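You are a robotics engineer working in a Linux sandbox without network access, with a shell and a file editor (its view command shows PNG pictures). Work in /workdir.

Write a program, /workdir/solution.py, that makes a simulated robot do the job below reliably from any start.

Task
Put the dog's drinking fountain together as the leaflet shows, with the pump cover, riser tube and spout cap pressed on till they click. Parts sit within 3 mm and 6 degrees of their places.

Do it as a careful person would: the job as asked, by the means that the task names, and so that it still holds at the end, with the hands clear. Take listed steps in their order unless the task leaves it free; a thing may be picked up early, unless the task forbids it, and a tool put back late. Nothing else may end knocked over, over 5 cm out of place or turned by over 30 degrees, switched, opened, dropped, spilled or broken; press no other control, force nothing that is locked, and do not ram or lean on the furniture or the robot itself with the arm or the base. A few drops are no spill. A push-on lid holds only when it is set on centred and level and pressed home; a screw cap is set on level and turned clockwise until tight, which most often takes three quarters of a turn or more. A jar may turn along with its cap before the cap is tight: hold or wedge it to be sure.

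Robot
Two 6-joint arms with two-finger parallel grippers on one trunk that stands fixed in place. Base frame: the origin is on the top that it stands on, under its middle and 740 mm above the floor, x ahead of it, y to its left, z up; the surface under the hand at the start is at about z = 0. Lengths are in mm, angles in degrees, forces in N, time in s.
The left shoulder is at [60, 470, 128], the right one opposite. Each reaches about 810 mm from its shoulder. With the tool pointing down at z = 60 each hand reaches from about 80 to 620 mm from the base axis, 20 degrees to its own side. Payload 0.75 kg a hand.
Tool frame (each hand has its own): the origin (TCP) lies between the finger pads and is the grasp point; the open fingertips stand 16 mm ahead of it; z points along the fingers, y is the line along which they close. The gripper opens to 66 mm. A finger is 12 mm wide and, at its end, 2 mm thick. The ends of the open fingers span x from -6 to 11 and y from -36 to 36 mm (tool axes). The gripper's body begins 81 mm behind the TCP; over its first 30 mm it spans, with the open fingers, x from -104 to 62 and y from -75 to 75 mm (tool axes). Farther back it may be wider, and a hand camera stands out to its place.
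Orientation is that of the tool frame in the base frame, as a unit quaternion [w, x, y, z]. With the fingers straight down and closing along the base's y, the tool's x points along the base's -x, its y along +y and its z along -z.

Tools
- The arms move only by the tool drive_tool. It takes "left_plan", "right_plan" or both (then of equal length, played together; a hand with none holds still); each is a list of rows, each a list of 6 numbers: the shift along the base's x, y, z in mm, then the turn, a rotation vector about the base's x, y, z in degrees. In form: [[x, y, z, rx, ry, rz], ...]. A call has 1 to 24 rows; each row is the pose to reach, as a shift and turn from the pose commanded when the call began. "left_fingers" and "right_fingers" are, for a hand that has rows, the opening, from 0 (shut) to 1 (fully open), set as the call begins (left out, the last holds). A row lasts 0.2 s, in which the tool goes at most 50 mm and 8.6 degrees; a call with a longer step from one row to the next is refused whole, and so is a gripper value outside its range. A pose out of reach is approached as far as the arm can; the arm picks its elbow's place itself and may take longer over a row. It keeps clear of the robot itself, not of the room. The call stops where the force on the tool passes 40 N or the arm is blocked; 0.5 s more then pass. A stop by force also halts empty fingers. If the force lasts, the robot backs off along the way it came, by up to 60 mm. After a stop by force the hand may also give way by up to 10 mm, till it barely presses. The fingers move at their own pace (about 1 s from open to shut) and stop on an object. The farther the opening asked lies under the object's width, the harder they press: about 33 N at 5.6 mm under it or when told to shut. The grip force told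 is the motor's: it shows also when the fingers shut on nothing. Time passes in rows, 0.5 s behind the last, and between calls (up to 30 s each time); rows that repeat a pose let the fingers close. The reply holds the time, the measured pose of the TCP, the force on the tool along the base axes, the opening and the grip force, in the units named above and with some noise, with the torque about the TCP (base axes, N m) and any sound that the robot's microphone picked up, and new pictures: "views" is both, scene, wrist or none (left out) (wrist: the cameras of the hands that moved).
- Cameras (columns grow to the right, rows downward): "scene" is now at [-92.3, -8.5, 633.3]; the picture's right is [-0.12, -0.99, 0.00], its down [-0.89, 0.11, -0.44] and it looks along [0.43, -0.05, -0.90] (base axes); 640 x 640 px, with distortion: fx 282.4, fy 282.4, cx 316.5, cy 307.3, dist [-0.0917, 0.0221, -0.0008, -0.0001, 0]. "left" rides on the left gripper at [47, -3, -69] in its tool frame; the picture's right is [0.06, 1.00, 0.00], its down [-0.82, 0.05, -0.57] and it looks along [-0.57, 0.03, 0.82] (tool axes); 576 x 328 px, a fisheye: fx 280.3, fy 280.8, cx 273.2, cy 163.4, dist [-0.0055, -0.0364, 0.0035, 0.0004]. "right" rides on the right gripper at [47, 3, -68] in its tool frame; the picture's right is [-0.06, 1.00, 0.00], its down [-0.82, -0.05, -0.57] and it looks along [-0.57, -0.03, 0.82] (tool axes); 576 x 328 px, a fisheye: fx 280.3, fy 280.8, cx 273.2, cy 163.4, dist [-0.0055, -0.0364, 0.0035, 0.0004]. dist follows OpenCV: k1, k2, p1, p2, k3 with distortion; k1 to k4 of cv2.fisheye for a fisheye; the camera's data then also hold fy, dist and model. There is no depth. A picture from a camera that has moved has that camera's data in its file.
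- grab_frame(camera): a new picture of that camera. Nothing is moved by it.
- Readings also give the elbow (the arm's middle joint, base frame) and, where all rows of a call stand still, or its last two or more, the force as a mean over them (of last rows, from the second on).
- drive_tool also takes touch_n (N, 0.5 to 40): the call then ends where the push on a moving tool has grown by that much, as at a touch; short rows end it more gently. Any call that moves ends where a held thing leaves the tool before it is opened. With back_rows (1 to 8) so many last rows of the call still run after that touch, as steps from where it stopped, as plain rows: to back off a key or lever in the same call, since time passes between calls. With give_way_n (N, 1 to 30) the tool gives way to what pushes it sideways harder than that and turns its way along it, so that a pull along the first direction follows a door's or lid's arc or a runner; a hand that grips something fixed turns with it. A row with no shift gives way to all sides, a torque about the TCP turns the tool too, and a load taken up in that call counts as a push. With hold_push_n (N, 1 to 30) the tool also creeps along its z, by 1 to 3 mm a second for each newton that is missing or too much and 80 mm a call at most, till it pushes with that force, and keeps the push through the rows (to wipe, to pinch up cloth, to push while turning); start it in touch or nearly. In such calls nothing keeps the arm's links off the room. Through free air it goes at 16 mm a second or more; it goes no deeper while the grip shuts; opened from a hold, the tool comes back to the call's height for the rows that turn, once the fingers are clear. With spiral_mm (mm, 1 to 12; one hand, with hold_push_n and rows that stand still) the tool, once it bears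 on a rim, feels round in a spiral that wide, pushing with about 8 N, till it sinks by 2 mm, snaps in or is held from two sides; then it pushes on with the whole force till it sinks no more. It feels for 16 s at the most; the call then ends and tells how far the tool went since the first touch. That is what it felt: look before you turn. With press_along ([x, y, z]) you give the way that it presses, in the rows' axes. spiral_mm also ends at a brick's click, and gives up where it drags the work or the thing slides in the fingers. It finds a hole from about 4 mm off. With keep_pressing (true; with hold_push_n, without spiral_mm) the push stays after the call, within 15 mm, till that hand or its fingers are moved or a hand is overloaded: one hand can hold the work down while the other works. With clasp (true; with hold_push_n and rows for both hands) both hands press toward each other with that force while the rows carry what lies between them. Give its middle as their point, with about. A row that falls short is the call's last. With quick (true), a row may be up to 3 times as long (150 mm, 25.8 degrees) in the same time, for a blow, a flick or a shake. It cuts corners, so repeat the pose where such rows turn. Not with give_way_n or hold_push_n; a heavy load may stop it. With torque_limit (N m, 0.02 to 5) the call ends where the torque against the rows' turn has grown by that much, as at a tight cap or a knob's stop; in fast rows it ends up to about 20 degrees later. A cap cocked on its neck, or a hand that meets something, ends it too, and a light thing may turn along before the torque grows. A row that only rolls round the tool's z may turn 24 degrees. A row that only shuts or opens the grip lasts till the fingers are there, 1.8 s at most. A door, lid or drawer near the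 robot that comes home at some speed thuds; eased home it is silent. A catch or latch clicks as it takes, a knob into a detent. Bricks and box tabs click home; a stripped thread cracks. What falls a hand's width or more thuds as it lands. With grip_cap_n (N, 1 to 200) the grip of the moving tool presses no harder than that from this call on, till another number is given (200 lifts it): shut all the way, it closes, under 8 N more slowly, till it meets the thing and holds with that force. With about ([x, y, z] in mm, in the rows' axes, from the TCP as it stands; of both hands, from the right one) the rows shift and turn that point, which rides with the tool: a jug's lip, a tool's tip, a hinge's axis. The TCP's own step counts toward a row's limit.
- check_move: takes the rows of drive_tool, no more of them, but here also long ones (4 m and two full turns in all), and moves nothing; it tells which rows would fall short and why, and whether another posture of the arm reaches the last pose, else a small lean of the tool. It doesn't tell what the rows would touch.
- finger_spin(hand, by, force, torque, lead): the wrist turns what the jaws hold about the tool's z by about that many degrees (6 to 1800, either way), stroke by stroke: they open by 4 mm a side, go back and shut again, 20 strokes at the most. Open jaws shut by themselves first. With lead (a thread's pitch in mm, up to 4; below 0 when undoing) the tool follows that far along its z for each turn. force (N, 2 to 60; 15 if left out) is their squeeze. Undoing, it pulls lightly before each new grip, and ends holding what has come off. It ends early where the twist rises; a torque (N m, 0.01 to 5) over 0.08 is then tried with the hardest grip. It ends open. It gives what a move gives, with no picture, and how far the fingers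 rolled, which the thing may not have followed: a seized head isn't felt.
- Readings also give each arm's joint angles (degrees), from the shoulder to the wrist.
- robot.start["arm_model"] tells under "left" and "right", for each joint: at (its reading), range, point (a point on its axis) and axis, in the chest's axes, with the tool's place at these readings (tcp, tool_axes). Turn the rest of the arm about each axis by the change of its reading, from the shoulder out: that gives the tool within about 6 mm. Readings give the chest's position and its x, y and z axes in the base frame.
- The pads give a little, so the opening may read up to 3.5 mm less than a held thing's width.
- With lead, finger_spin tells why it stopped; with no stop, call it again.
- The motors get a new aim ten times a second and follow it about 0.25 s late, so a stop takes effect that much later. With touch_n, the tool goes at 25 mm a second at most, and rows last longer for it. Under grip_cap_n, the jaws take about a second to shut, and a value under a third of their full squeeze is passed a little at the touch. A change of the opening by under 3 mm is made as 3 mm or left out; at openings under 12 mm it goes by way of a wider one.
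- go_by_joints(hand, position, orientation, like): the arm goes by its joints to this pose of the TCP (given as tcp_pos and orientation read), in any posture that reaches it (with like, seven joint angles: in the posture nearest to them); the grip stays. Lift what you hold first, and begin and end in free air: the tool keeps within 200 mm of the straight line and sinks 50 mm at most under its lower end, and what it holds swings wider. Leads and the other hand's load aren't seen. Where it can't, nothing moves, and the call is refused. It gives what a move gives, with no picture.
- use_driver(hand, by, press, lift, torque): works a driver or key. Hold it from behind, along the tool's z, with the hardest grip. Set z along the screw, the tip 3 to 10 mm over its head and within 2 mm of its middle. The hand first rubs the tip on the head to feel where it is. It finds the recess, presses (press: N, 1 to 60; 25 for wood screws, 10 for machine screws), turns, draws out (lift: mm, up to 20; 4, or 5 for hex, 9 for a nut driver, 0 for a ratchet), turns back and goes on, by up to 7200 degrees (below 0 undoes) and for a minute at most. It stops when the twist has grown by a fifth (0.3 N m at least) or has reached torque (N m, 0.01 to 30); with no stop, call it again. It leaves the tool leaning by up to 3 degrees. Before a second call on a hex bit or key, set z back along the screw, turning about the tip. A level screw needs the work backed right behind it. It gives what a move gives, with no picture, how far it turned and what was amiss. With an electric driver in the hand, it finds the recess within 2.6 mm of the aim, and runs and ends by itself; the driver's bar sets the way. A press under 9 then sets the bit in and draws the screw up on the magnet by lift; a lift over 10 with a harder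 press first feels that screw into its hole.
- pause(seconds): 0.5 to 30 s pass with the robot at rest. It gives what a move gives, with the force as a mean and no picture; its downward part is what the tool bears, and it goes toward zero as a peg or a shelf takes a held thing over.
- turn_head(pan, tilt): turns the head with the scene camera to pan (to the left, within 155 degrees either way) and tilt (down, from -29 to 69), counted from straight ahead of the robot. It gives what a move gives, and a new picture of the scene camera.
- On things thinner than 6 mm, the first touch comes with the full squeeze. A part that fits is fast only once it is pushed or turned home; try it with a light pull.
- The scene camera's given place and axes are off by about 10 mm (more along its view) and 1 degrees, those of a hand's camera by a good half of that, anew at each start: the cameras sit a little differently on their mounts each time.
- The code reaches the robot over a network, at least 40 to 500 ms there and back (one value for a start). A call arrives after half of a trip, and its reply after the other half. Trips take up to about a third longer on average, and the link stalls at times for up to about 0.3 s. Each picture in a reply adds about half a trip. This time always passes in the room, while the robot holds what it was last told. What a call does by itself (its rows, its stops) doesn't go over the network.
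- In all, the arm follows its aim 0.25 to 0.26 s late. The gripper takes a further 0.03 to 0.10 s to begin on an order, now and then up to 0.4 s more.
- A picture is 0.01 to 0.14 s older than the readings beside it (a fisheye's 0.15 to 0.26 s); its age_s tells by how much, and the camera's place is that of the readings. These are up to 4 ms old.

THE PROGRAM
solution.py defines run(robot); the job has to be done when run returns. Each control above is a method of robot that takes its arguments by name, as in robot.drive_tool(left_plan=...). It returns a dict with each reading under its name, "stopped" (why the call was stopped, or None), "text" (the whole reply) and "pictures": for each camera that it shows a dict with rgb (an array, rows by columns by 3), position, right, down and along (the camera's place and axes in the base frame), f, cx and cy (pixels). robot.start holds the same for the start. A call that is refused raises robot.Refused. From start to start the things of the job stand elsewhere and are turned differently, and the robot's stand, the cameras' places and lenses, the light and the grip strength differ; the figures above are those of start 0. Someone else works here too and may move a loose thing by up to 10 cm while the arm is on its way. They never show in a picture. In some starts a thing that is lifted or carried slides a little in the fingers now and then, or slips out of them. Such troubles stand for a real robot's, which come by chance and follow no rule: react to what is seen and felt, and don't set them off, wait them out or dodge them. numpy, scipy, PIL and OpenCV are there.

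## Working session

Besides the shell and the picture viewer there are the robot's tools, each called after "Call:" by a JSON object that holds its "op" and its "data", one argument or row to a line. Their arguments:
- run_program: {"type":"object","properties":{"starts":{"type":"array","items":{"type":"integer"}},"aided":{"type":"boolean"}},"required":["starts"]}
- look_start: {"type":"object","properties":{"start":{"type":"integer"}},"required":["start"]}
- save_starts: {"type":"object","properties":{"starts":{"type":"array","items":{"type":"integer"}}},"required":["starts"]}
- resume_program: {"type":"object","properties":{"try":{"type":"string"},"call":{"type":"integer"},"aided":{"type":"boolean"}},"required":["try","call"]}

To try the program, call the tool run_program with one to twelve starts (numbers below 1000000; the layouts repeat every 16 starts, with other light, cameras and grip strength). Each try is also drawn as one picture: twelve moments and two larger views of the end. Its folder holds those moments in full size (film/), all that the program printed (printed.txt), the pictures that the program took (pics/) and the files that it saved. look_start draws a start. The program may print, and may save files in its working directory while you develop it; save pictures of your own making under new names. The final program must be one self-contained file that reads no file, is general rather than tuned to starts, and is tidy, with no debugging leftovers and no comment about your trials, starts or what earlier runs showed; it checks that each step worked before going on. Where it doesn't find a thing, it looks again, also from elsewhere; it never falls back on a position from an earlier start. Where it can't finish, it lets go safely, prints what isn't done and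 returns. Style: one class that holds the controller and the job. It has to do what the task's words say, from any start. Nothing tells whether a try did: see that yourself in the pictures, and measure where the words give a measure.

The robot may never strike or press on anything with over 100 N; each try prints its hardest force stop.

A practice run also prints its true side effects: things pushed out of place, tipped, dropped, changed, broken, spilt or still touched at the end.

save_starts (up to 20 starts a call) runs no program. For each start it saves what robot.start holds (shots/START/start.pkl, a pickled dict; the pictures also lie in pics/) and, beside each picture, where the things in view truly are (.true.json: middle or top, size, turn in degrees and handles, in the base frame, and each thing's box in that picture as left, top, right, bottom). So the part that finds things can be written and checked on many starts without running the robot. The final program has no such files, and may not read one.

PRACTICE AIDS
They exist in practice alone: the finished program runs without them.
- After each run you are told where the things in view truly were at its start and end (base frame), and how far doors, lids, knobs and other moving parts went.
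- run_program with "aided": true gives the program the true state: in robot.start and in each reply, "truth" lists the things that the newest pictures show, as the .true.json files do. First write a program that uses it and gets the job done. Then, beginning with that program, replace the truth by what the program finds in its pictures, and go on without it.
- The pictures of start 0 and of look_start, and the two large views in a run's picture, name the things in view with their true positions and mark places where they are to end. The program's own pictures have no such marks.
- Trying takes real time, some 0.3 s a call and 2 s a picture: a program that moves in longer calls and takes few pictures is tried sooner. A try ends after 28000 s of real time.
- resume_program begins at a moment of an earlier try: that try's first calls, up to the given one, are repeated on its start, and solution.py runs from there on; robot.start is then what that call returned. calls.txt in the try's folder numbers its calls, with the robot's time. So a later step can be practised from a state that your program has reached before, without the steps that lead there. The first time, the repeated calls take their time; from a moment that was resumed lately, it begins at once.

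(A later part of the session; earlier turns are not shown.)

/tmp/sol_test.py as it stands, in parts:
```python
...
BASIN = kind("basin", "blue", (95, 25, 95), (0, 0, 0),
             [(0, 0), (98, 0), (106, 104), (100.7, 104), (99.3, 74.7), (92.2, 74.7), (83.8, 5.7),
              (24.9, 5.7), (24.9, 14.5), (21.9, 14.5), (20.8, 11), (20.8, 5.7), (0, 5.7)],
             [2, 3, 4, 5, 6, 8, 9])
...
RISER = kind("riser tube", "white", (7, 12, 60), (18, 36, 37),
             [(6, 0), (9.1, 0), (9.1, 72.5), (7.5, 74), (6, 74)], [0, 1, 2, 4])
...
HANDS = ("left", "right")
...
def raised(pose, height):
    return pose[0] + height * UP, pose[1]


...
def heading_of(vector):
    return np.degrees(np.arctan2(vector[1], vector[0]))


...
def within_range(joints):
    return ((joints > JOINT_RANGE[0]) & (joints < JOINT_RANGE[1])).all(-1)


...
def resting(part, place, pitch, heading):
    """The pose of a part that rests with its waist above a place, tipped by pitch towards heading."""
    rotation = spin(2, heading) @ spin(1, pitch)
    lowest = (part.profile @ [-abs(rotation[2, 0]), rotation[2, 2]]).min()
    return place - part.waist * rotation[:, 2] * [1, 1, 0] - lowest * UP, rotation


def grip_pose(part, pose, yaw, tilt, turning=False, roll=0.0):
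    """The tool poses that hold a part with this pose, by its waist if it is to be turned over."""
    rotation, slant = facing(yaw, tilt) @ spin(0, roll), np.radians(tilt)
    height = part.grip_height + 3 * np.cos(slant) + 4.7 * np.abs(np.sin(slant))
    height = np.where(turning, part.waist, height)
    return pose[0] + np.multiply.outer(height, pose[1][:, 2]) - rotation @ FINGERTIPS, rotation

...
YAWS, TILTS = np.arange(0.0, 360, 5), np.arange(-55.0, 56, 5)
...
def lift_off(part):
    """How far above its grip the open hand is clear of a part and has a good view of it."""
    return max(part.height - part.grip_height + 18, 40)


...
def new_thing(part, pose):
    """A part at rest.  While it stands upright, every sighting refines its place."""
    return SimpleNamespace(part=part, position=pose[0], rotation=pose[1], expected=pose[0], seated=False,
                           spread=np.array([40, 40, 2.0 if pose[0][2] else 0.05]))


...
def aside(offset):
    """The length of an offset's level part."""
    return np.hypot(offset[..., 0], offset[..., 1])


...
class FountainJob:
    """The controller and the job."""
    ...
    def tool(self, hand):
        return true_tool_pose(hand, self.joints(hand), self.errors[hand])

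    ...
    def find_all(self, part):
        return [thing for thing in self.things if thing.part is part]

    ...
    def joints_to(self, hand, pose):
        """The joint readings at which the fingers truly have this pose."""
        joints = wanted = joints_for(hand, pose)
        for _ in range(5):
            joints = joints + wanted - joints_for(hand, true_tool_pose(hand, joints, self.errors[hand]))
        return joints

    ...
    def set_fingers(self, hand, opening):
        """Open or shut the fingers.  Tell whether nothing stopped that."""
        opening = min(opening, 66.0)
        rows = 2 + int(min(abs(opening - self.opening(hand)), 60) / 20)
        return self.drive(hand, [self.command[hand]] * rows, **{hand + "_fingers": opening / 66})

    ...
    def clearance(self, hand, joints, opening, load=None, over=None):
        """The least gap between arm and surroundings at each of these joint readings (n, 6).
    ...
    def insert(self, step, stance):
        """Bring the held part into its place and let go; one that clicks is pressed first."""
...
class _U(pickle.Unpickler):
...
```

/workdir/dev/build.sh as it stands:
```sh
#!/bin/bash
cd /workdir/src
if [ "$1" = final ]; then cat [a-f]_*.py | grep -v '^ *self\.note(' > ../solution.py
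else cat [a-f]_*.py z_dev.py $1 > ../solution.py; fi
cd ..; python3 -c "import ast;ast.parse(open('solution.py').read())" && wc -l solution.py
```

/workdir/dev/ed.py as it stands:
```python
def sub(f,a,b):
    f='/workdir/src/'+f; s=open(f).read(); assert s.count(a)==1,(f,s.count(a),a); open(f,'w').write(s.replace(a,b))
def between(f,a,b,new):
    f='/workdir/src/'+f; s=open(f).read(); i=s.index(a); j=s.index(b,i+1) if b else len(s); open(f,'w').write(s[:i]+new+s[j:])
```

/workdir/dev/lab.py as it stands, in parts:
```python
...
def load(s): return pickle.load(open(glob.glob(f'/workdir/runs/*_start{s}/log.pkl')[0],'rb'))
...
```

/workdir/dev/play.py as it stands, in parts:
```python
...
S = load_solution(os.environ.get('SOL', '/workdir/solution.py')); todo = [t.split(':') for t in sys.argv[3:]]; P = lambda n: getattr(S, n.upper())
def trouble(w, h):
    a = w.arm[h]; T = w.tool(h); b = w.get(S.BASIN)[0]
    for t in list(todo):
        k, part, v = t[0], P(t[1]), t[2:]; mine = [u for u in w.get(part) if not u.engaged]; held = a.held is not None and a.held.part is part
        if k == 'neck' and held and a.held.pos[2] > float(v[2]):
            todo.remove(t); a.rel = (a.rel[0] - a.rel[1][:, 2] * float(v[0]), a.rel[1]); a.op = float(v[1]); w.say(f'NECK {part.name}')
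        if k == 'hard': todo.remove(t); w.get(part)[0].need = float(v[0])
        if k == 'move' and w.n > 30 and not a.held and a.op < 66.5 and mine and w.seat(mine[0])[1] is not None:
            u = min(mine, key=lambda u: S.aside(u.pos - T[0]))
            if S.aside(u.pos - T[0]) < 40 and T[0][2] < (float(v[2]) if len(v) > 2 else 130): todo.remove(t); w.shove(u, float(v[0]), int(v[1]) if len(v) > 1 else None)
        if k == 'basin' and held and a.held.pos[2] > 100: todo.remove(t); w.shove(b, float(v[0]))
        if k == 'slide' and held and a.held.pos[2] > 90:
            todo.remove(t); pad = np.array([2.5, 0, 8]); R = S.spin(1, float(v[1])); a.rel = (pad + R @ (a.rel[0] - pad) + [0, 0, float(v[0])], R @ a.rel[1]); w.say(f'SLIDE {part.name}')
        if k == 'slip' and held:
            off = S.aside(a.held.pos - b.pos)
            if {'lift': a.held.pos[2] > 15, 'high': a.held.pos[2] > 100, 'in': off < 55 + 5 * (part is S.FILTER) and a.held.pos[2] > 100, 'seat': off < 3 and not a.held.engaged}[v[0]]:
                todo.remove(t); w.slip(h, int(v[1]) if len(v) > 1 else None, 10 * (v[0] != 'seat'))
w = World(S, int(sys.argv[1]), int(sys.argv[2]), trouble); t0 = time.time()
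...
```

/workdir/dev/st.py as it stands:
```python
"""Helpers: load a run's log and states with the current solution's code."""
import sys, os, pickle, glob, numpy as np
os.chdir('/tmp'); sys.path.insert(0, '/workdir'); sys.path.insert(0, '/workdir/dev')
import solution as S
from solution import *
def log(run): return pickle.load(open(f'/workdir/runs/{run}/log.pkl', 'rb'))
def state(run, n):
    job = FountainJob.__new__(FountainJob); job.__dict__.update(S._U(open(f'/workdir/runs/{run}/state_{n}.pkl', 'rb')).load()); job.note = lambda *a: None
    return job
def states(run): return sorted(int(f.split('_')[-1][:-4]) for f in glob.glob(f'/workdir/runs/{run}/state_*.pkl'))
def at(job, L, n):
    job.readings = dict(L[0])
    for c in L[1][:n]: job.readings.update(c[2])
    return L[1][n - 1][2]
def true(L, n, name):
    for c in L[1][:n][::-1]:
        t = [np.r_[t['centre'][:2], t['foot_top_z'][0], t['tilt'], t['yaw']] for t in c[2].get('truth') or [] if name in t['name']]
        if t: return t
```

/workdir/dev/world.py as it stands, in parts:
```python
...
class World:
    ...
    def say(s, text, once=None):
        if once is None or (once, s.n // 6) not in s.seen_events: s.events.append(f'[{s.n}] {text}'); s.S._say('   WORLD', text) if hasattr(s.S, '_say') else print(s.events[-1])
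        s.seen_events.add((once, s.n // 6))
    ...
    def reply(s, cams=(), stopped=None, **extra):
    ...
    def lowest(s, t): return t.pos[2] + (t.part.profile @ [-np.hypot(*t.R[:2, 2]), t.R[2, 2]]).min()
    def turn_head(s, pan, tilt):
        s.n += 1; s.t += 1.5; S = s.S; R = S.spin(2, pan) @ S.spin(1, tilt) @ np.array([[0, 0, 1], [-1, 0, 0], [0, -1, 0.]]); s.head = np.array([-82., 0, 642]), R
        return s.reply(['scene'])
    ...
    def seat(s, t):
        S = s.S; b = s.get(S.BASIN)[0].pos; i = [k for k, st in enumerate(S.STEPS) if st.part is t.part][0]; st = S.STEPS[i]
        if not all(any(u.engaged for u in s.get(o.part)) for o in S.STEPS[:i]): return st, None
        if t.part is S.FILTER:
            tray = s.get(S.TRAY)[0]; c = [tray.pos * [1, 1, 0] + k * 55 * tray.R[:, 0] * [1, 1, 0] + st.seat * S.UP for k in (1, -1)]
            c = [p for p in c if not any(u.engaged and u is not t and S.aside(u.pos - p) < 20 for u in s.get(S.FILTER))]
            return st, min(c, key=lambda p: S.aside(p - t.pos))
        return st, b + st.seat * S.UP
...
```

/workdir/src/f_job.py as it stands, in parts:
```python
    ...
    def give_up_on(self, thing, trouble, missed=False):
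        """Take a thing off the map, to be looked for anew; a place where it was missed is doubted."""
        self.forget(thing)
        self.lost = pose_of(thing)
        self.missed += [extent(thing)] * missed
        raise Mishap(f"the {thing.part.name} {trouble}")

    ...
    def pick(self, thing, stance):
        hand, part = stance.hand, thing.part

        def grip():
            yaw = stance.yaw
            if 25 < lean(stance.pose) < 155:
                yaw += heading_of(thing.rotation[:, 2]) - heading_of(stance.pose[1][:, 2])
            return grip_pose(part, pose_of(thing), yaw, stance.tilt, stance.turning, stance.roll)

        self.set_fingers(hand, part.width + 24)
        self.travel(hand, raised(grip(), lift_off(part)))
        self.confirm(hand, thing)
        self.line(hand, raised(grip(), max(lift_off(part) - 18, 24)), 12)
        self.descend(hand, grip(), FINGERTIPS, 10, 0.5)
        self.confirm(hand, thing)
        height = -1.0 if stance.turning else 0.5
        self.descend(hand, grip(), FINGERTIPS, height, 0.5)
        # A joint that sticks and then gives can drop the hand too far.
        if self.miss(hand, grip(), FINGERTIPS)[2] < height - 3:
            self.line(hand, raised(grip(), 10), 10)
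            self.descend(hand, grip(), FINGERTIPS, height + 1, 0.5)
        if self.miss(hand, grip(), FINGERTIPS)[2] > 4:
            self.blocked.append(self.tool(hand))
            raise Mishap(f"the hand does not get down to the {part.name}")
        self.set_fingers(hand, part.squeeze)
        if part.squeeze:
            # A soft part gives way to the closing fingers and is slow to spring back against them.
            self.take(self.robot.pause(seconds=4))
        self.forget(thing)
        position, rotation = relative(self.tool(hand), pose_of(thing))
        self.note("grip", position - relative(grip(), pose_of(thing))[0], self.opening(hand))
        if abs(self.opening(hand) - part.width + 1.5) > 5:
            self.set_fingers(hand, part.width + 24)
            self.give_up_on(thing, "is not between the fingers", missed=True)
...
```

```bash
cd /workdir && sed -n 84,100p dev/world.py && python3 - <<'EOF'
s=open('/workdir/dev/world.py').read()
s=s.replace("    def turn_head(s, pan, tilt):","    def pause(s, seconds): return s.reply()\n    def turn_head(s, pan, tilt):")
open('/workdir/dev/world.py','w').write(s)
EOF
dev/build.sh && cp solution.py /tmp/sol_test.py && cp dev/final_A.py solution.py && (SOL=/tmp/sol_test.py timeout 570 xargs -P2 -L1 python3 dev/play.py < /tmp/jobs.txt > /tmp/play_out.txt 2>&1; cut -c1-420 /tmp/play_out.txt)
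```

```text
    def reply(s, cams=(), stopped=None, **extra):
        S = s.S; r = dict(stopped=stopped, text='', time_s=s.t, **extra)
        if s.heard: r['heard'] = ', '.join(s.heard); s.heard = []
        for h, a in s.arm.items():
            p, R = S.tool_pose(h, a.q); x, y, z, w = Rotation.from_matrix(R).as_quat()
            r.update({h + '_tcp_pos': list(p.round(1)), h + '_orientation': [w, x, y, z], h + '_opening': round(a.op, 1), h + '_force': [0, 0, round(a.F + s.rng.uniform(0, 4), 1)]})
        r['pictures'] = {}
        for c in cams:
            given = s.head if c == 'scene' else S.compose(S.tool_pose(c, s.arm[c].q), s.arm[c].given); true = S.compose(s.head, s.head_err) if c == 'scene' else S.compose(s.tool(c), s.arm[c].mount)
            r['pictures'][c] = dict(s.lens[c], position=given[0], right=given[1][:, 0], down=given[1][:, 1], along=given[1][:, 2], rgb=s.render(c, true))
        r['truth'] = [dict(name=t.name, centre=list(t.pos + t.R[:, 2] * t.part.height / 2), tilt=S.lean((0, t.R)), yaw=0, foot_top_z=[s.lowest(t), 0]) for t in s.things]
        return r
    def lowest(s, t): return t.pos[2] + (t.part.profile @ [-np.hypot(*t.R[:2, 2]), t.R[2, 2]]).min()
    def turn_head(s, pan, tilt):
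        s.n += 1; s.t += 1.5; S = s.S; R = S.spin(2, pan) @ S.spin(1, tilt) @ np.array([[0, 0, 1], [-1, 0, 0], [0, -1, 0.]]); s.head = np.array([-82., 0, 642]), R
        return s.reply(['scene'])
    # ---- mechanics
2018 solution.py
5_2: calls 538 wall 66 unfitted [] unused []
  
  The fountain is put together.
0_1: calls 515 wall 67 unfitted [] unused []
  
  The fountain is put together.
2_1_basin-pump-60_basin-tray-80_basin-cap-90: calls 880 wall 107 unfitted [] unused []
  [47] SHOVE fountain basin by [-55. -17.   0.] lean 0 | [447] SHOVE fountain basin by [ 2. 80.  0.] lean 0 | [779] SHOVE fountain basin by [-22.  87.   0.] lean 0
  Trouble with the pump: the basin is not where it was. | Trouble with the filter tray: the filter tray does not go in. | Trouble with the spout cap: the basin is not where it was. | The fountain is put together.
1_1_move-riser-80-90_move-lid-100_move-filter-60: calls 585 wall 232 unfitted ['filter tray', 'carbon filter', 'carbon filter', 'steel lid', 'riser tube', 'spout cap'] unused [['move', 'lid', '100'], ['move', 'filter', '60']]
  [257] SHOVE riser tube by [-50.  62.   0.] lean 90
   tube: the riser tube cannot be reached. | Trouble with the riser tube: the riser tube cannot be reached. | Trouble with the riser tube: the riser tube cannot be reached. | Trouble with the riser tube: the riser tube cannot be reached. | Trouble with the riser tube: the riser tube cannot be reached. | Trouble with the riser tube: the riser tube cannot be reached. | Trouble with the riser tube: the riser tube cannot
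4_1_slip-pump-high-90_slip-cover-lift_slip-tray-high_slip-filter-in: calls 899 wall 154 unfitted [] unused []
  [46] fountain pump falls 107 | [46] SLIP fountain pump -> [ 461. -186.   20.] lean 90 | [319] pump cover falls 15 | [319] SLIP pump cover -> [279.  55.   0.] lean 0 | [562] filter tray falls 108 | [562] SLIP filter tray -> [432. 241.   0.] lean 0 | [652] carbon filter falls 129 | [652] SLIP carbon filter -> [320. -64.  86.] lean 0
  Trouble with the pump: the pump slipped out of the fingers. | Trouble with the pump: the pump is not where it was. | Trouble with the pump cover: the pump cover slipped out of the fingers. | Trouble with the filter tray: the filter tray slipped out of the fingers. | Trouble with the carbon filter: the carbon filter slipped out of the fingers. | The fountain is put together.
14_3_slip-lid-lift_slip-riser-lift_slip-cap-lift_slip-foam-lift: calls 758 wall 118 unfitted [] unused []
  [224] foam sleeve falls 15 | [224] SLIP foam sleeve -> [134.  15.   0.] lean 0 | [325] riser tube falls 17 | [325] SLIP riser tube -> [ 294. -256.    0.] lean 0 | [581] steel lid falls 17 | [581] SLIP steel lid -> [ 321. -459.    0.] lean 0 | [653] spout cap falls 17 | [653] SLIP spout cap -> [ 76. 254.   0.] lean 0
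  Trouble with the foam sleeve: the foam sleeve slipped out of the fingers. | Trouble with the riser tube: the riser tube slipped out of the fingers. | Trouble with the riser tube: the riser tube is not where it was. | Trouble with the steel lid: the steel lid slipped out of the fingers. | Trouble with the spout cap: the spout cap slipped out of the fingers. | The fountain is put together.
```

```bash
cd /workdir; md5sum solution.py; cut -c1-300 /tmp/play_out.txt | grep calls; grep -n -A14 "state.*riser" /tmp/play/1_1_move-riser-80-90_move-lid-100_move-filter-60/mylog.txt | cut -c1-260; ls /tmp/play/1_1_move-riser-80-90_move-lid-100_move-filter-60/; pgrep -af play.py
```

```text
0c96c0f801822006c0eacb64f8803b67  solution.py
5_2: calls 538 wall 66 unfitted [] unused []
0_1: calls 515 wall 67 unfitted [] unused []
2_1_basin-pump-60_basin-tray-80_basin-cap-90: calls 880 wall 107 unfitted [] unused []
1_1_move-riser-80-90_move-lid-100_move-filter-60: calls 585 wall 232 unfitted ['filter tray', 'carbon filter', 'carbon filter', 'steel lid', 'riser tube', 'spout cap'] unused [['move', 'lid', '100'], ['move', 'filter', '60']]
4_1_slip-pump-high-90_slip-cover-lift_slip-tray-high_slip-filter-in: calls 899 wall 154 unfitted [] unused []
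14_3_slip-lid-lift_slip-riser-lift_slip-cap-lift_slip-foam-lift: calls 758 wall 118 unfitted [] unused []
42:[251] state 251 riser tube
43-[251] plan riser tube right tilts 10.0 10.0 yaws 35 55 roll 0.0 cost 1.68 
44-[257]    WORLD SHOVE riser tube by [-50.  62.   0.] lean 90
45-[259] observe riser tube UNSEEN
46-[259] MISHAP the riser tube is not where it was
47-[274] inspect [ 510.9 -104.2    0. ] riser tube NONE true [460.7 -41.8  -0.   90. ] []
48-[283] inspect [704. 176.   0.] riser tube NONE true [460.7 -41.8  -0.   90. ] []
49-[287] inspect [672. 172.   0.] riser tube NONE true [460.7 -41.8  -0.   90. ] []
50-[339] inspect [444. -72.   0.] riser tube mid [460.9 -42.4   9. ] lean 88.46 head 64.37 true [460.7 -41.8  -0.   90. ] [((20.6), 90, -105), ((20.6), 90, -120), ((20.4), 90, 75), ((19.4), 90, 60)]
51-[339] MISHAP the riser tube cannot be reached
52-[341] route gap 20.57 corners 3 [array([453.3, -70. , 126.9]), array([ 514.3, -258.6,  170.6]), array([333. , -60.4, 230. ])]
53-[354] inspect [444.9 -75.8   0. ] riser tube mid [461.5 -41.    9.1] lean 88.67 head 64.46 true [460.7 -41.8  -0.   90. ] [((20.2), 90, 75), ((20.2), 90, -105), ((20.2), 90, -120), ((19.9), 90, 60)]
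54-[354] MISHAP the riser tube cannot be reached
55-[367] inspect [445.5 -74.4   0. ] riser tube mid [460.9 -42.4   9. ] lean 88.49 head 64.35 true [460.7 -41.8  -0.   90. ] [((20.3), 90, -105), ((20.2), 90, -120), ((20.1), 90, 75), ((19.0), 90, 60)]
56-[367] MISHAP the riser tube cannot be reached
log.pkl
mylog.txt
state_104.pkl
state_1060.pkl
state_163.pkl
state_207.pkl
state_212.pkl
state_251.pkl
state_255.pkl
state_28.pkl
state_293.pkl
state_30.pkl
state_469.pkl
state_516.pkl
state_594.pkl
state_632.pkl
state_66.pkl
state_68.pkl
state_699.pkl
state_831.pkl
state_878.pkl
state_957.pkl
state_995.pkl
steps.pkl
wall.pkl
```

```bash
cd /workdir && dev/build.sh >/dev/null && cp solution.py /tmp/sol_test.py && cp dev/final_A.py solution.py && mkdir -p /tmp/devsol && cp /tmp/sol_test.py /tmp/devsol/solution.py && sed -i "s#sys.path.insert(0, '/workdir'); #sys.path.insert(0, '/tmp/devsol'); #" dev/st.py && cat > /tmp/q2.py <<'EOF'
import sys; sys.path.insert(0,'/workdir/dev')
from st import *
d='/tmp/play/1_1_move-riser-80-90_move-lid-100_move-filter-60/'
job = FountainJob.__new__(FountainJob); job.__dict__.update(S._U(open(d+'state_251.pkl','rb')).load()); job.note=lambda *a:None
job.things=[t for t in job.things if t.part is not RISER]
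print('basin',job.find_all(BASIN)[0].position,'leaflet',job.leaflet[0],heading_of(job.leaflet[1][:,0]))
print([(t.part.name,t.position.round()) for t in job.things if not t.seated])
pose=resting(RISER,np.array([461,-42,0.]),90,64); th=new_thing(RISER,pose); job.things.append(th)
for roll in (0,-15,15):
  for hand in HANDS:
    for yaw in (64,244):
        t=TILTS; tool=grip_pose(RISER,pose,np.full(len(t),float(yaw)),t,True,roll)
        j=job.joints_to(hand,tool); ok=within_range(j)&within_range(job.joints_to(hand,raised(tool,lift_off(RISER))))
        g=job.clearance(hand,j,42,over=pose[0]+37*pose[1][:,2])
        print(roll,hand,yaw,[(int(a),round(b)) for a,b,c in zip(t,g,ok) if c])
EOF
python3 /tmp/q2.py
```

```text
basin [334.6 -39.3  -0. ] leaflet [554. -46.   0.] 0.0
[('basin', array([335., -39.,  -0.])), ('filter tray', array([430., 370.,  -0.])), ('steel lid', array([ 367., -485.,    0.])), ('spout cap', array([153., 242.,  -0.])), ('carbon filter', array([ 287., -199.,   -0.])), ('carbon filter', array([ 186., -269.,    0.]))]
0 left 64 []
0 left 244 []
0 right 64 [(10, -34), (15, -36), (20, -39), (25, -43), (30, -44), (35, -44), (40, -44), (45, -43), (50, -46)]
0 right 244 [(-45, -51), (-40, -46), (-35, -39), (-30, -35), (-25, -36), (-20, -36), (-15, -35), (-10, -35), (-5, -32)]
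-15 left 64 []
-15 left 244 [(20, -36), (25, -33), (30, -30), (35, -26), (40, -22), (45, -21), (50, -17), (55, -11)]
-15 right 64 [(15, -24), (20, -24), (25, -25), (30, -25), (35, -25), (40, -24), (45, -28), (50, -28), (55, -30)]
-15 right 244 []
15 left 64 [(-55, -24), (-50, -15), (-45, -18), (-40, -21), (-35, -25), (-30, -29), (-25, -32), (-20, -36), (-15, -39)]
15 left 244 []
15 right 64 [(5, -47), (10, -49), (15, -51), (20, -54), (25, -57), (30, -58), (35, -58), (40, -59)]
15 right 244 [(-55, -29), (-50, -27), (-45, -29), (-40, -27), (-35, -23), (-30, -23), (-25, -17), (-20, -17), (-15, -17), (-10, -17)]
```

```bash
cd /workdir && python3 - <<'EOF'
s=open('/workdir/dev/play.py').read()
if "'put'" not in s:
    s=s.replace("        if k == 'basin' and held","""        if k == 'put' and w.n > 30 and not a.held and mine and w.seat(mine[0])[1] is not None:
            u = min(mine, key=lambda u: S.aside(u.pos - T[0]))
            if S.aside(u.pos - T[0]) < 70 and T[0][2] < 150: todo.remove(t); u.pos = np.array([float(v[0]), float(v[1]), 0.]); w.say(f'PUT {part.name}')
        if k == 'basin' and held""")
    open('/workdir/dev/play.py','w').write(s)
EOF
cat > /tmp/jobs2.txt <<'EOF'
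2 1 put:pump:81:-46 put:cover:80:25 put:riser:80:50 put:cap:100:50
2 2 put:pump:80:50 put:impeller:70:-30 put:foam:95:-40 put:filter:85:30
5 1 put:pump:82:20 put:cover:85:-50 put:riser:75:-20 put:cap:75:70
11 1 basin:impeller:12 basin:riser:7 basin:lid:30 slip:filter:high:180
15 2 move:tray:90 move:cover:80 move:cap:100 move:foam:60
9 3 put:pump:100:50 put:impeller:75:45 put:foam:85:60 put:filter:80:-55
EOF
SOL=/tmp/sol_test.py timeout 570 xargs -P2 -L1 python3 dev/play.py < /tmp/jobs2.txt > /tmp/play_out2.txt 2>&1; cut -c1-700 /tmp/play_out2.txt
```

```text
2_1_put-pump-81--46_put-cover-80-25_put-riser-80-50_put-cap-100-50: calls 816 wall 132 unfitted [] unused []
  [32] PUT pump | [249] PUT pump cover | [447] PUT riser tube | [730] PUT spout cap
  Trouble with the pump: the pump is not where it was. | Trouble with the pump cover: the pump cover is not where it was. | Trouble with the riser tube: the riser tube is not where it was. | Trouble with the spout cap: the spout cap is not where it was. | The fountain is put together.
5_1_put-pump-82-20_put-cover-85--50_put-riser-75--20_put-cap-75-70: calls 785 wall 138 unfitted [] unused []
  [31] PUT pump | [201] PUT pump cover | [371] PUT riser tube | [660] PUT spout cap
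  Trouble with the pump: the pump is not where it was. | Trouble with the pump cover: the pump cover is not where it was. | Trouble with the riser tube: the riser tube is not where it was. | Trouble with the spout cap: the spout cap is not where it was. | The fountain is put together.
```

```bash
cd /tmp/play && pgrep -af play.py; for d in 2_2_put* 11_1_basin* ; do echo "== $d"; wc -l $d/mylog.txt; grep -E "MISHAP|WORLD|state|plan" $d/mylog.txt | cut -c1-200 | tail -32; done
```

```text
== 2_2_put-pump-80-50_put-impeller-70--30_put-foam-95--40_put-filter-85-30
195 2_2_put-pump-80-50_put-impeller-70--30_put-foam-95--40_put-filter-85-30/mylog.txt
[31]    WORLD PUT pump
[34] MISHAP the pump is not where it was
[64] plan pump right tilts -20.0 -20.0 yaws 40 80 roll 0.0 cost 4.2 relay [152.   0.   0.] lean 0
[105] plan pump right tilts 0.0 0.0 yaws 80 50 roll 0.0 cost 0.0 
[142] state 142 impeller
[142] plan impeller left tilts 40.0 40.0 yaws 320 280 roll 0.0 cost 6.68 relay [168. -80.   0.] lean 0
[147]    WORLD PUT impeller
[150] MISHAP the impeller is not where it was
[186] plan impeller left tilts -30.0 -30.0 yaws 335 235 roll 0.0 cost 6.63 relay [168. -16.   0.] lean 0
[207] MISHAP the impeller is not between the fingers
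[241] plan impeller left tilts -30.0 -30.0 yaws 335 235 roll 0.0 cost 6.64 relay [168. -16.   0.] lean 0
[262] MISHAP the impeller is not between the fingers
[374] plan impeller left tilts -30.0 -30.0 yaws 335 235 roll 0.0 cost 6.63 relay [168. -16.   0.] lean 0
[394] MISHAP the impeller is not between the fingers
[506] plan impeller left tilts -30.0 -30.0 yaws 335 235 roll 0.0 cost 6.64 relay [168. -16.   0.] lean 0
[527] MISHAP the impeller is not between the fingers
[641] plan impeller left tilts -30.0 -30.0 yaws 335 235 roll 0.0 cost 6.65 relay [168. -16.   0.] lean 0
[662] MISHAP the impeller is not between the fingers
[776] plan impeller left tilts -30.0 -30.0 yaws 335 235 roll 0.0 cost 6.69 relay [168. -16.   0.] lean 0
[796] MISHAP the impeller is not between the fingers
[909] plan impeller left tilts -30.0 -30.0 yaws 335 235 roll 0.0 cost 6.63 relay [168. -16.   0.] lean 0
[929] MISHAP the impeller is not between the fingers
[1043] plan impeller left tilts -30.0 -30.0 yaws 335 235 roll 0.0 cost 6.66 relay [168. -16.   0.] lean 0
[1063] MISHAP the impeller is not between the fingers
[1174] plan impeller left tilts -30.0 -30.0 yaws 335 235 roll 0.0 cost 6.65 relay [168. -16.   0.] lean 0
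[1194] MISHAP the impeller is not between the fingers
[1308] plan impeller left tilts -30.0 -30.0 yaws 335 235 roll 0.0 cost 6.67 relay [168. -16.   0.] lean 0
[1328] MISHAP the impeller is not between the fingers
[1441] plan impeller left tilts -30.0 -30.0 yaws 335 235 roll 0.0 cost 6.69 relay [168. -16.   0.] lean 0
[1461] MISHAP the impeller is not between the fingers
[1573] plan impeller left tilts -30.0 -30.0 yaws 335 235 roll 0.0 cost 6.67 relay [168. -16.   0.] lean 0
[1593] MISHAP the impeller is not between the fingers
== 11_1_basin-impeller-12_basin-riser-7_basin-lid-30_slip-filter-high-180
214 11_1_basin-impeller-12_basin-riser-7_basin-lid-30_slip-filter-high-180/mylog.txt
[315] state 315 carbon filter
[319] plan carbon filter right tilts 0.0 0.0 yaws 65 340 roll 0.0 cost 2.08 
[337]    WORLD carbon filter falls 121
[337]    WORLD SLIP carbon filter -> [ 143. -287.   18.] lean 180
[338] MISHAP the carbon filter slipped out of the fingers
[362] plan carbon filter right tilts -40.0 50.0 yaws 85 0 roll 0.0 cost 30.66 relay [ 239. -272.   26.] lean 90
[412] plan carbon filter right tilts -45.0 45.0 yaws 0 15 roll 0.0 cost 10.57 relay [ 296. -288.    0.] lean 0
[452] plan carbon filter right tilts 0.0 0.0 yaws 40 340 roll 0.0 cost 1.92 
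[485] state 485 carbon filter
[492] plan carbon filter right tilts 0.0 0.0 yaws 45 340 roll 0.0 cost 2.04 
[528] state 528 steel lid
[528] plan steel lid right tilts 0.0 0.0 yaws 355 5 roll 0.0 cost 0.76 
[544]    WORLD SHOVE fountain basin by [16. 25.  0.] lean 0
[571] state 571 spout cap
[571] plan spout cap left tilts 0.0 0.0 yaws 315 295 roll 0.0 cost 0.0 
[638] MISHAP the spout cap does not click
[656] plan spout cap right tilts 0.0 0.0 yaws 65 65 roll 0.0 cost 0.0 
[721] MISHAP the spout cap does not click
[738] plan spout cap right tilts 0.0 0.0 yaws 65 65 roll 0.0 cost 0.0 
[742] MISHAP the spout cap is not where it was
[766] plan spout cap right tilts 0.0 0.0 yaws 65 65 roll 0.0 cost 0.0 
[770] MISHAP the spout cap is not where it was
[795] plan spout cap right tilts 0.0 0.0 yaws 65 65 roll 0.0 cost 0.0 
[857] MISHAP the spout cap does not click
[887] plan spout cap right tilts 0.0 0.0 yaws 65 65 roll 0.0 cost 0.0 
[891] MISHAP the spout cap is not where it was
[968] plan spout cap right tilts 0.0 0.0 yaws 65 65 roll 0.0 cost 0.0 
[972] MISHAP the spout cap is not where it was
[1049] plan spout cap right tilts 0.0 0.0 yaws 65 65 roll 0.0 cost 0.0 
[1053] MISHAP the spout cap is not where it was
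[1126] plan spout cap right tilts 0.0 0.0 yaws 65 65 roll 0.0 cost 0.0 
[1190] MISHAP the spout cap does not click
```

```bash
cd /tmp/play && grep -A22 "\[186\] plan" 2_2_put*/mylog.txt | cut -c1-250; sed -n 177,192p /workdir/dev/world.py
```

```text
[186] plan impeller left tilts -30.0 -30.0 yaws 335 235 roll 0.0 cost 6.63 relay [168. -16.   0.] lean 0
[191] route gap 27.14 corners 3 [array([250. , 470.1, 220. ]), array([134.2, -15.3, 140. ]), array([ 77.9, -36. , 140. ])]
[196] observe impeller 1.0 [ 1.3 -0.6  5.2]
[202] observe impeller 1.0 [ 0.5 -0.4  3.5]
[206] grip [-5.   2.9  3.3] 0.0
[207] MISHAP the impeller is not between the fingers
[209] route gap 27.26 corners 3 [array([ 78.3, -36. , 152.6]), array([134.6, -15.2, 152.6]), array([250., 470., 220.])]
[216] route gap 36.07 corners 3 [array([ 350.1, -125.1,  220. ]), array([ 132.1, -125.5,  140. ]), array([ 88.6, -84.2, 140. ])]
[220] route gap 35.21 corners 3 [array([ 88.6, -82.4, 140. ]), array([ 132.5, -123.3,  140. ]), array([112. , -68.6, 140. ])]
[225] inspect [ 71.3 -32.8   0. ] impeller mid [ 70.  -32.4  16. ] lean 0.0 head 0.0 true [ 69.9 -32.1   0.    0. ] [((14.2), 0, 0), ((3.8), 74, 120), ((3.7), 74, 135), ((3.6), 90, 120), ((2.9), 74, 105)]
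[231] route gap 33.12 corners 3 [array([ 250. , -470. ,  220.1]), array([ 128.3, -125.2,  140. ]), array([ 85.4, -83.3, 140. ])]
[236] route gap 32.29 corners 3 [array([ 85.3, -81.6, 140. ]), array([ 128.7, -123.1,  140. ]), array([108.7, -67.8, 140. ])]
[241] inspect [ 68. -32.   0.] impeller mid [ 70.  -32.3  16. ] lean 0.0 head 0.0 true [ 69.9 -32.1   0.    0. ] [((14.0), 0, 0), ((3.4), 74, 120), ((3.3), 74, 135), ((3.3), 74, 105)]
[241] plan impeller left tilts -30.0 -30.0 yaws 335 235 roll 0.0 cost 6.64 relay [168. -16.   0.] lean 0
[246] route gap 27.1 corners 3 [array([250.1, 470. , 220. ]), array([134.2, -15.3, 140. ]), array([ 77.9, -36. , 140. ])]
[251] observe impeller 1.0 [ 1.4 -0.8  5.2]
[261] grip [-4.9  2.9  3.2] 0.0
[262] MISHAP the impeller is not between the fingers
[264] route gap 27.2 corners 3 [array([ 78.2, -36.1, 152.4]), array([134.5, -15.4, 152.4]), array([250., 470., 220.])]
[278] inspect [ 71.2 -32.9   0. ] impeller mid [ 70.  -32.5  16. ] lean 0.0 head 0.0 true [ 69.9 -32.1   0.    0. ] [((13.9), 0, 0), ((4.5), 90, 135), ((3.4), 74, 135)]
[284] route gap 33.12 corners 3 [array([ 250. , -469.9,  220. ]), array([ 128.3, -125.2,  140. ]), array([ 85.4, -83.3, 140. ])]
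[289] route gap 32.27 corners 3 [array([ 85.3, -81.6, 140. ]), array([ 128.7, -123.1,  140. ]), array([108.7, -67.8, 140. ])]
[294] inspect [ 68. -32.   0.] impeller mid [ 70.  -32.3  16. ] lean 0.0 head 0.0 true [ 69.9 -32.1   0.    0. ] [((13.8), 0, 0), ((3.6), 74, 120), ((3.5), 90, 120), ((3.4), 74, 135), ((2.2), 74, 105)]
        if (S.aside(P) < 29).any(): s.say('COLLISION pole', 'pole')
    def fingers(s, h):
        S = s.S; a = s.arm[h]; T = s.tool(h)
        if a.held:
            if a.want > a.held.part.width: t, a.held = a.held, None; s.drop(t); a.op = a.want
            return
        if a.want < a.op:
            ys = np.arange(-a.op / 2, a.op / 2, 1.)
            for t in sorted(s.things, key=lambda t: -t.pos[2]):
                P = np.array([(2.5, y, z) for y in ys for z in (9, 13)]) @ T[1].T + T[0]; hit = np.array([bool(d) and d[0] > -1 for d in (s.inside(t, p[None]) for p in P)]) if np.linalg.norm(t.pos - T[0]) < 90 else np.zeros(1, bool)
                if hit.any() and t.part is not S.BASIN and a.want < (w := np.ptp(np.repeat(ys, 2)[hit]) + 1):
                    a.held = t; rel = S.relative(T, (t.pos, t.R)); axis = S.unit(rel[1][:, 2] * [1, 0, 1]); mid = rel[0] + rel[1][:, 2] * t.part.waist
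                    R = S.turn(S.unit(np.cross(rel[1][:, 2], axis)) * S.angle_between(rel[1][:, 2], axis)) @ rel[1]; a.rel = (mid * [1, 0, 1] - R[:, 2] * t.part.waist, R)
                    a.op = max(a.want, t.part.width - 1.3) if t.part is not S.FOAM else a.want
                    if abs(w - t.part.width) > 6: a.op = w; s.say(f'odd grip on {t.name} {w:.0f}')
                    return
```

```bash
cd /workdir && python3 - <<'EOF'
import sys; sys.path.insert(0,'dev')
from ed import *
sub('f_job.py','''            self.set_fingers(hand, part.width + 24)
            self.give_up_on(thing, "is not between the fingers", missed=True)
''','''            self.blocked.append(self.tool(hand))
            self.set_fingers(hand, part.width + 24)
            self.give_up_on(thing, "is not between the fingers", missed=True)
''')
EOF
dev/build.sh && cp solution.py /tmp/sol_test.py && cp solution.py /tmp/devsol/solution.py && cp dev/final_A.py solution.py
cat > /tmp/jobs2.txt <<'EOF'
2 2 put:pump:80:50 put:impeller:70:-30 put:foam:95:-40 put:filter:85:30
15 2 move:tray:90 move:cover:80 move:cap:100 move:foam:60
9 3 put:pump:100:50 put:impeller:75:45 put:foam:85:60 put:filter:80:-55
12 3 put:pump:75:-60 put:impeller:85:-45 put:cover:70:60 put:cap:85:-45
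EOF
SOL=/tmp/sol_test.py timeout 570 xargs -P2 -L1 python3 dev/play.py < /tmp/jobs2.txt > /tmp/play_out2.txt 2>&1; cut -c1-700 /tmp/play_out2.txt
```

```text
2019 solution.py
15_2_move-tray-90_move-cover-80_move-cap-100_move-foam-60: calls 722 wall 133 unfitted [] unused []
  [166] SHOVE pump cover by [33. 71.  0.] lean 0 | [249] SHOVE foam sleeve by [-33. -50.   0.] lean 0 | [410] SHOVE filter tray by [-83. -32.   0.] lean 0 | [603] SHOVE spout cap by [19. 98.  0.] lean 0
  Trouble with the pump cover: the pump cover is not where it was. | Trouble with the foam sleeve: the foam sleeve is not where it was. | Trouble with the filter tray: the filter tray is not where it was. | Trouble with the spout cap: the spout cap is not where it was. | The fountain is put together.
2_2_put-pump-80-50_put-impeller-70--30_put-foam-95--40_put-filter-85-30: calls 905 wall 171 unfitted [] unused []
  [32] PUT pump | [148] PUT impeller | [421] PUT foam sleeve | [675] PUT carbon filter
  Trouble with the pump: the pump is not where it was. | Trouble with the impeller: the impeller is not where it was. | Trouble with the impeller: the impeller is not between the fingers. | Trouble with the foam sleeve: the foam sleeve is not where it was. | Trouble with the carbon filter: the carbon filter is not where it was. | The fountain is put together.
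9_3_put-pump-100-50_put-impeller-75-45_put-foam-85-60_put-filter-80--55: calls 811 wall 154 unfitted [] unused []
  [32] PUT pump | [98] PUT impeller | [320] PUT foam sleeve | [566] PUT carbon filter
  Trouble with the pump: the pump is not where it was. | Trouble with the impeller: the impeller is not where it was. | Trouble with the foam sleeve: the foam sleeve is not where it was. | Trouble with the carbon filter: the carbon filter is not where it was. | The fountain is put together.
12_3_put-pump-75--60_put-impeller-85--45_put-cover-70-60_put-cap-85--45: calls 834 wall 157 unfitted [] unused []
  [32] PUT pump | [144] PUT impeller | [273] PUT pump cover | [714] PUT spout cap
  Trouble with the pump: the pump is not where it was. | Trouble with the impeller: the impeller is not where it was. | Trouble with the pump cover: the pump cover is not where it was. | Trouble with the spout cap: the spout cap is not where it was. | The fountain is put together.
```

```bash
cd /workdir && rm -rf dev/src_B && cp -r src dev/src_B && dev/build.sh
```

```text
2019 solution.py
```

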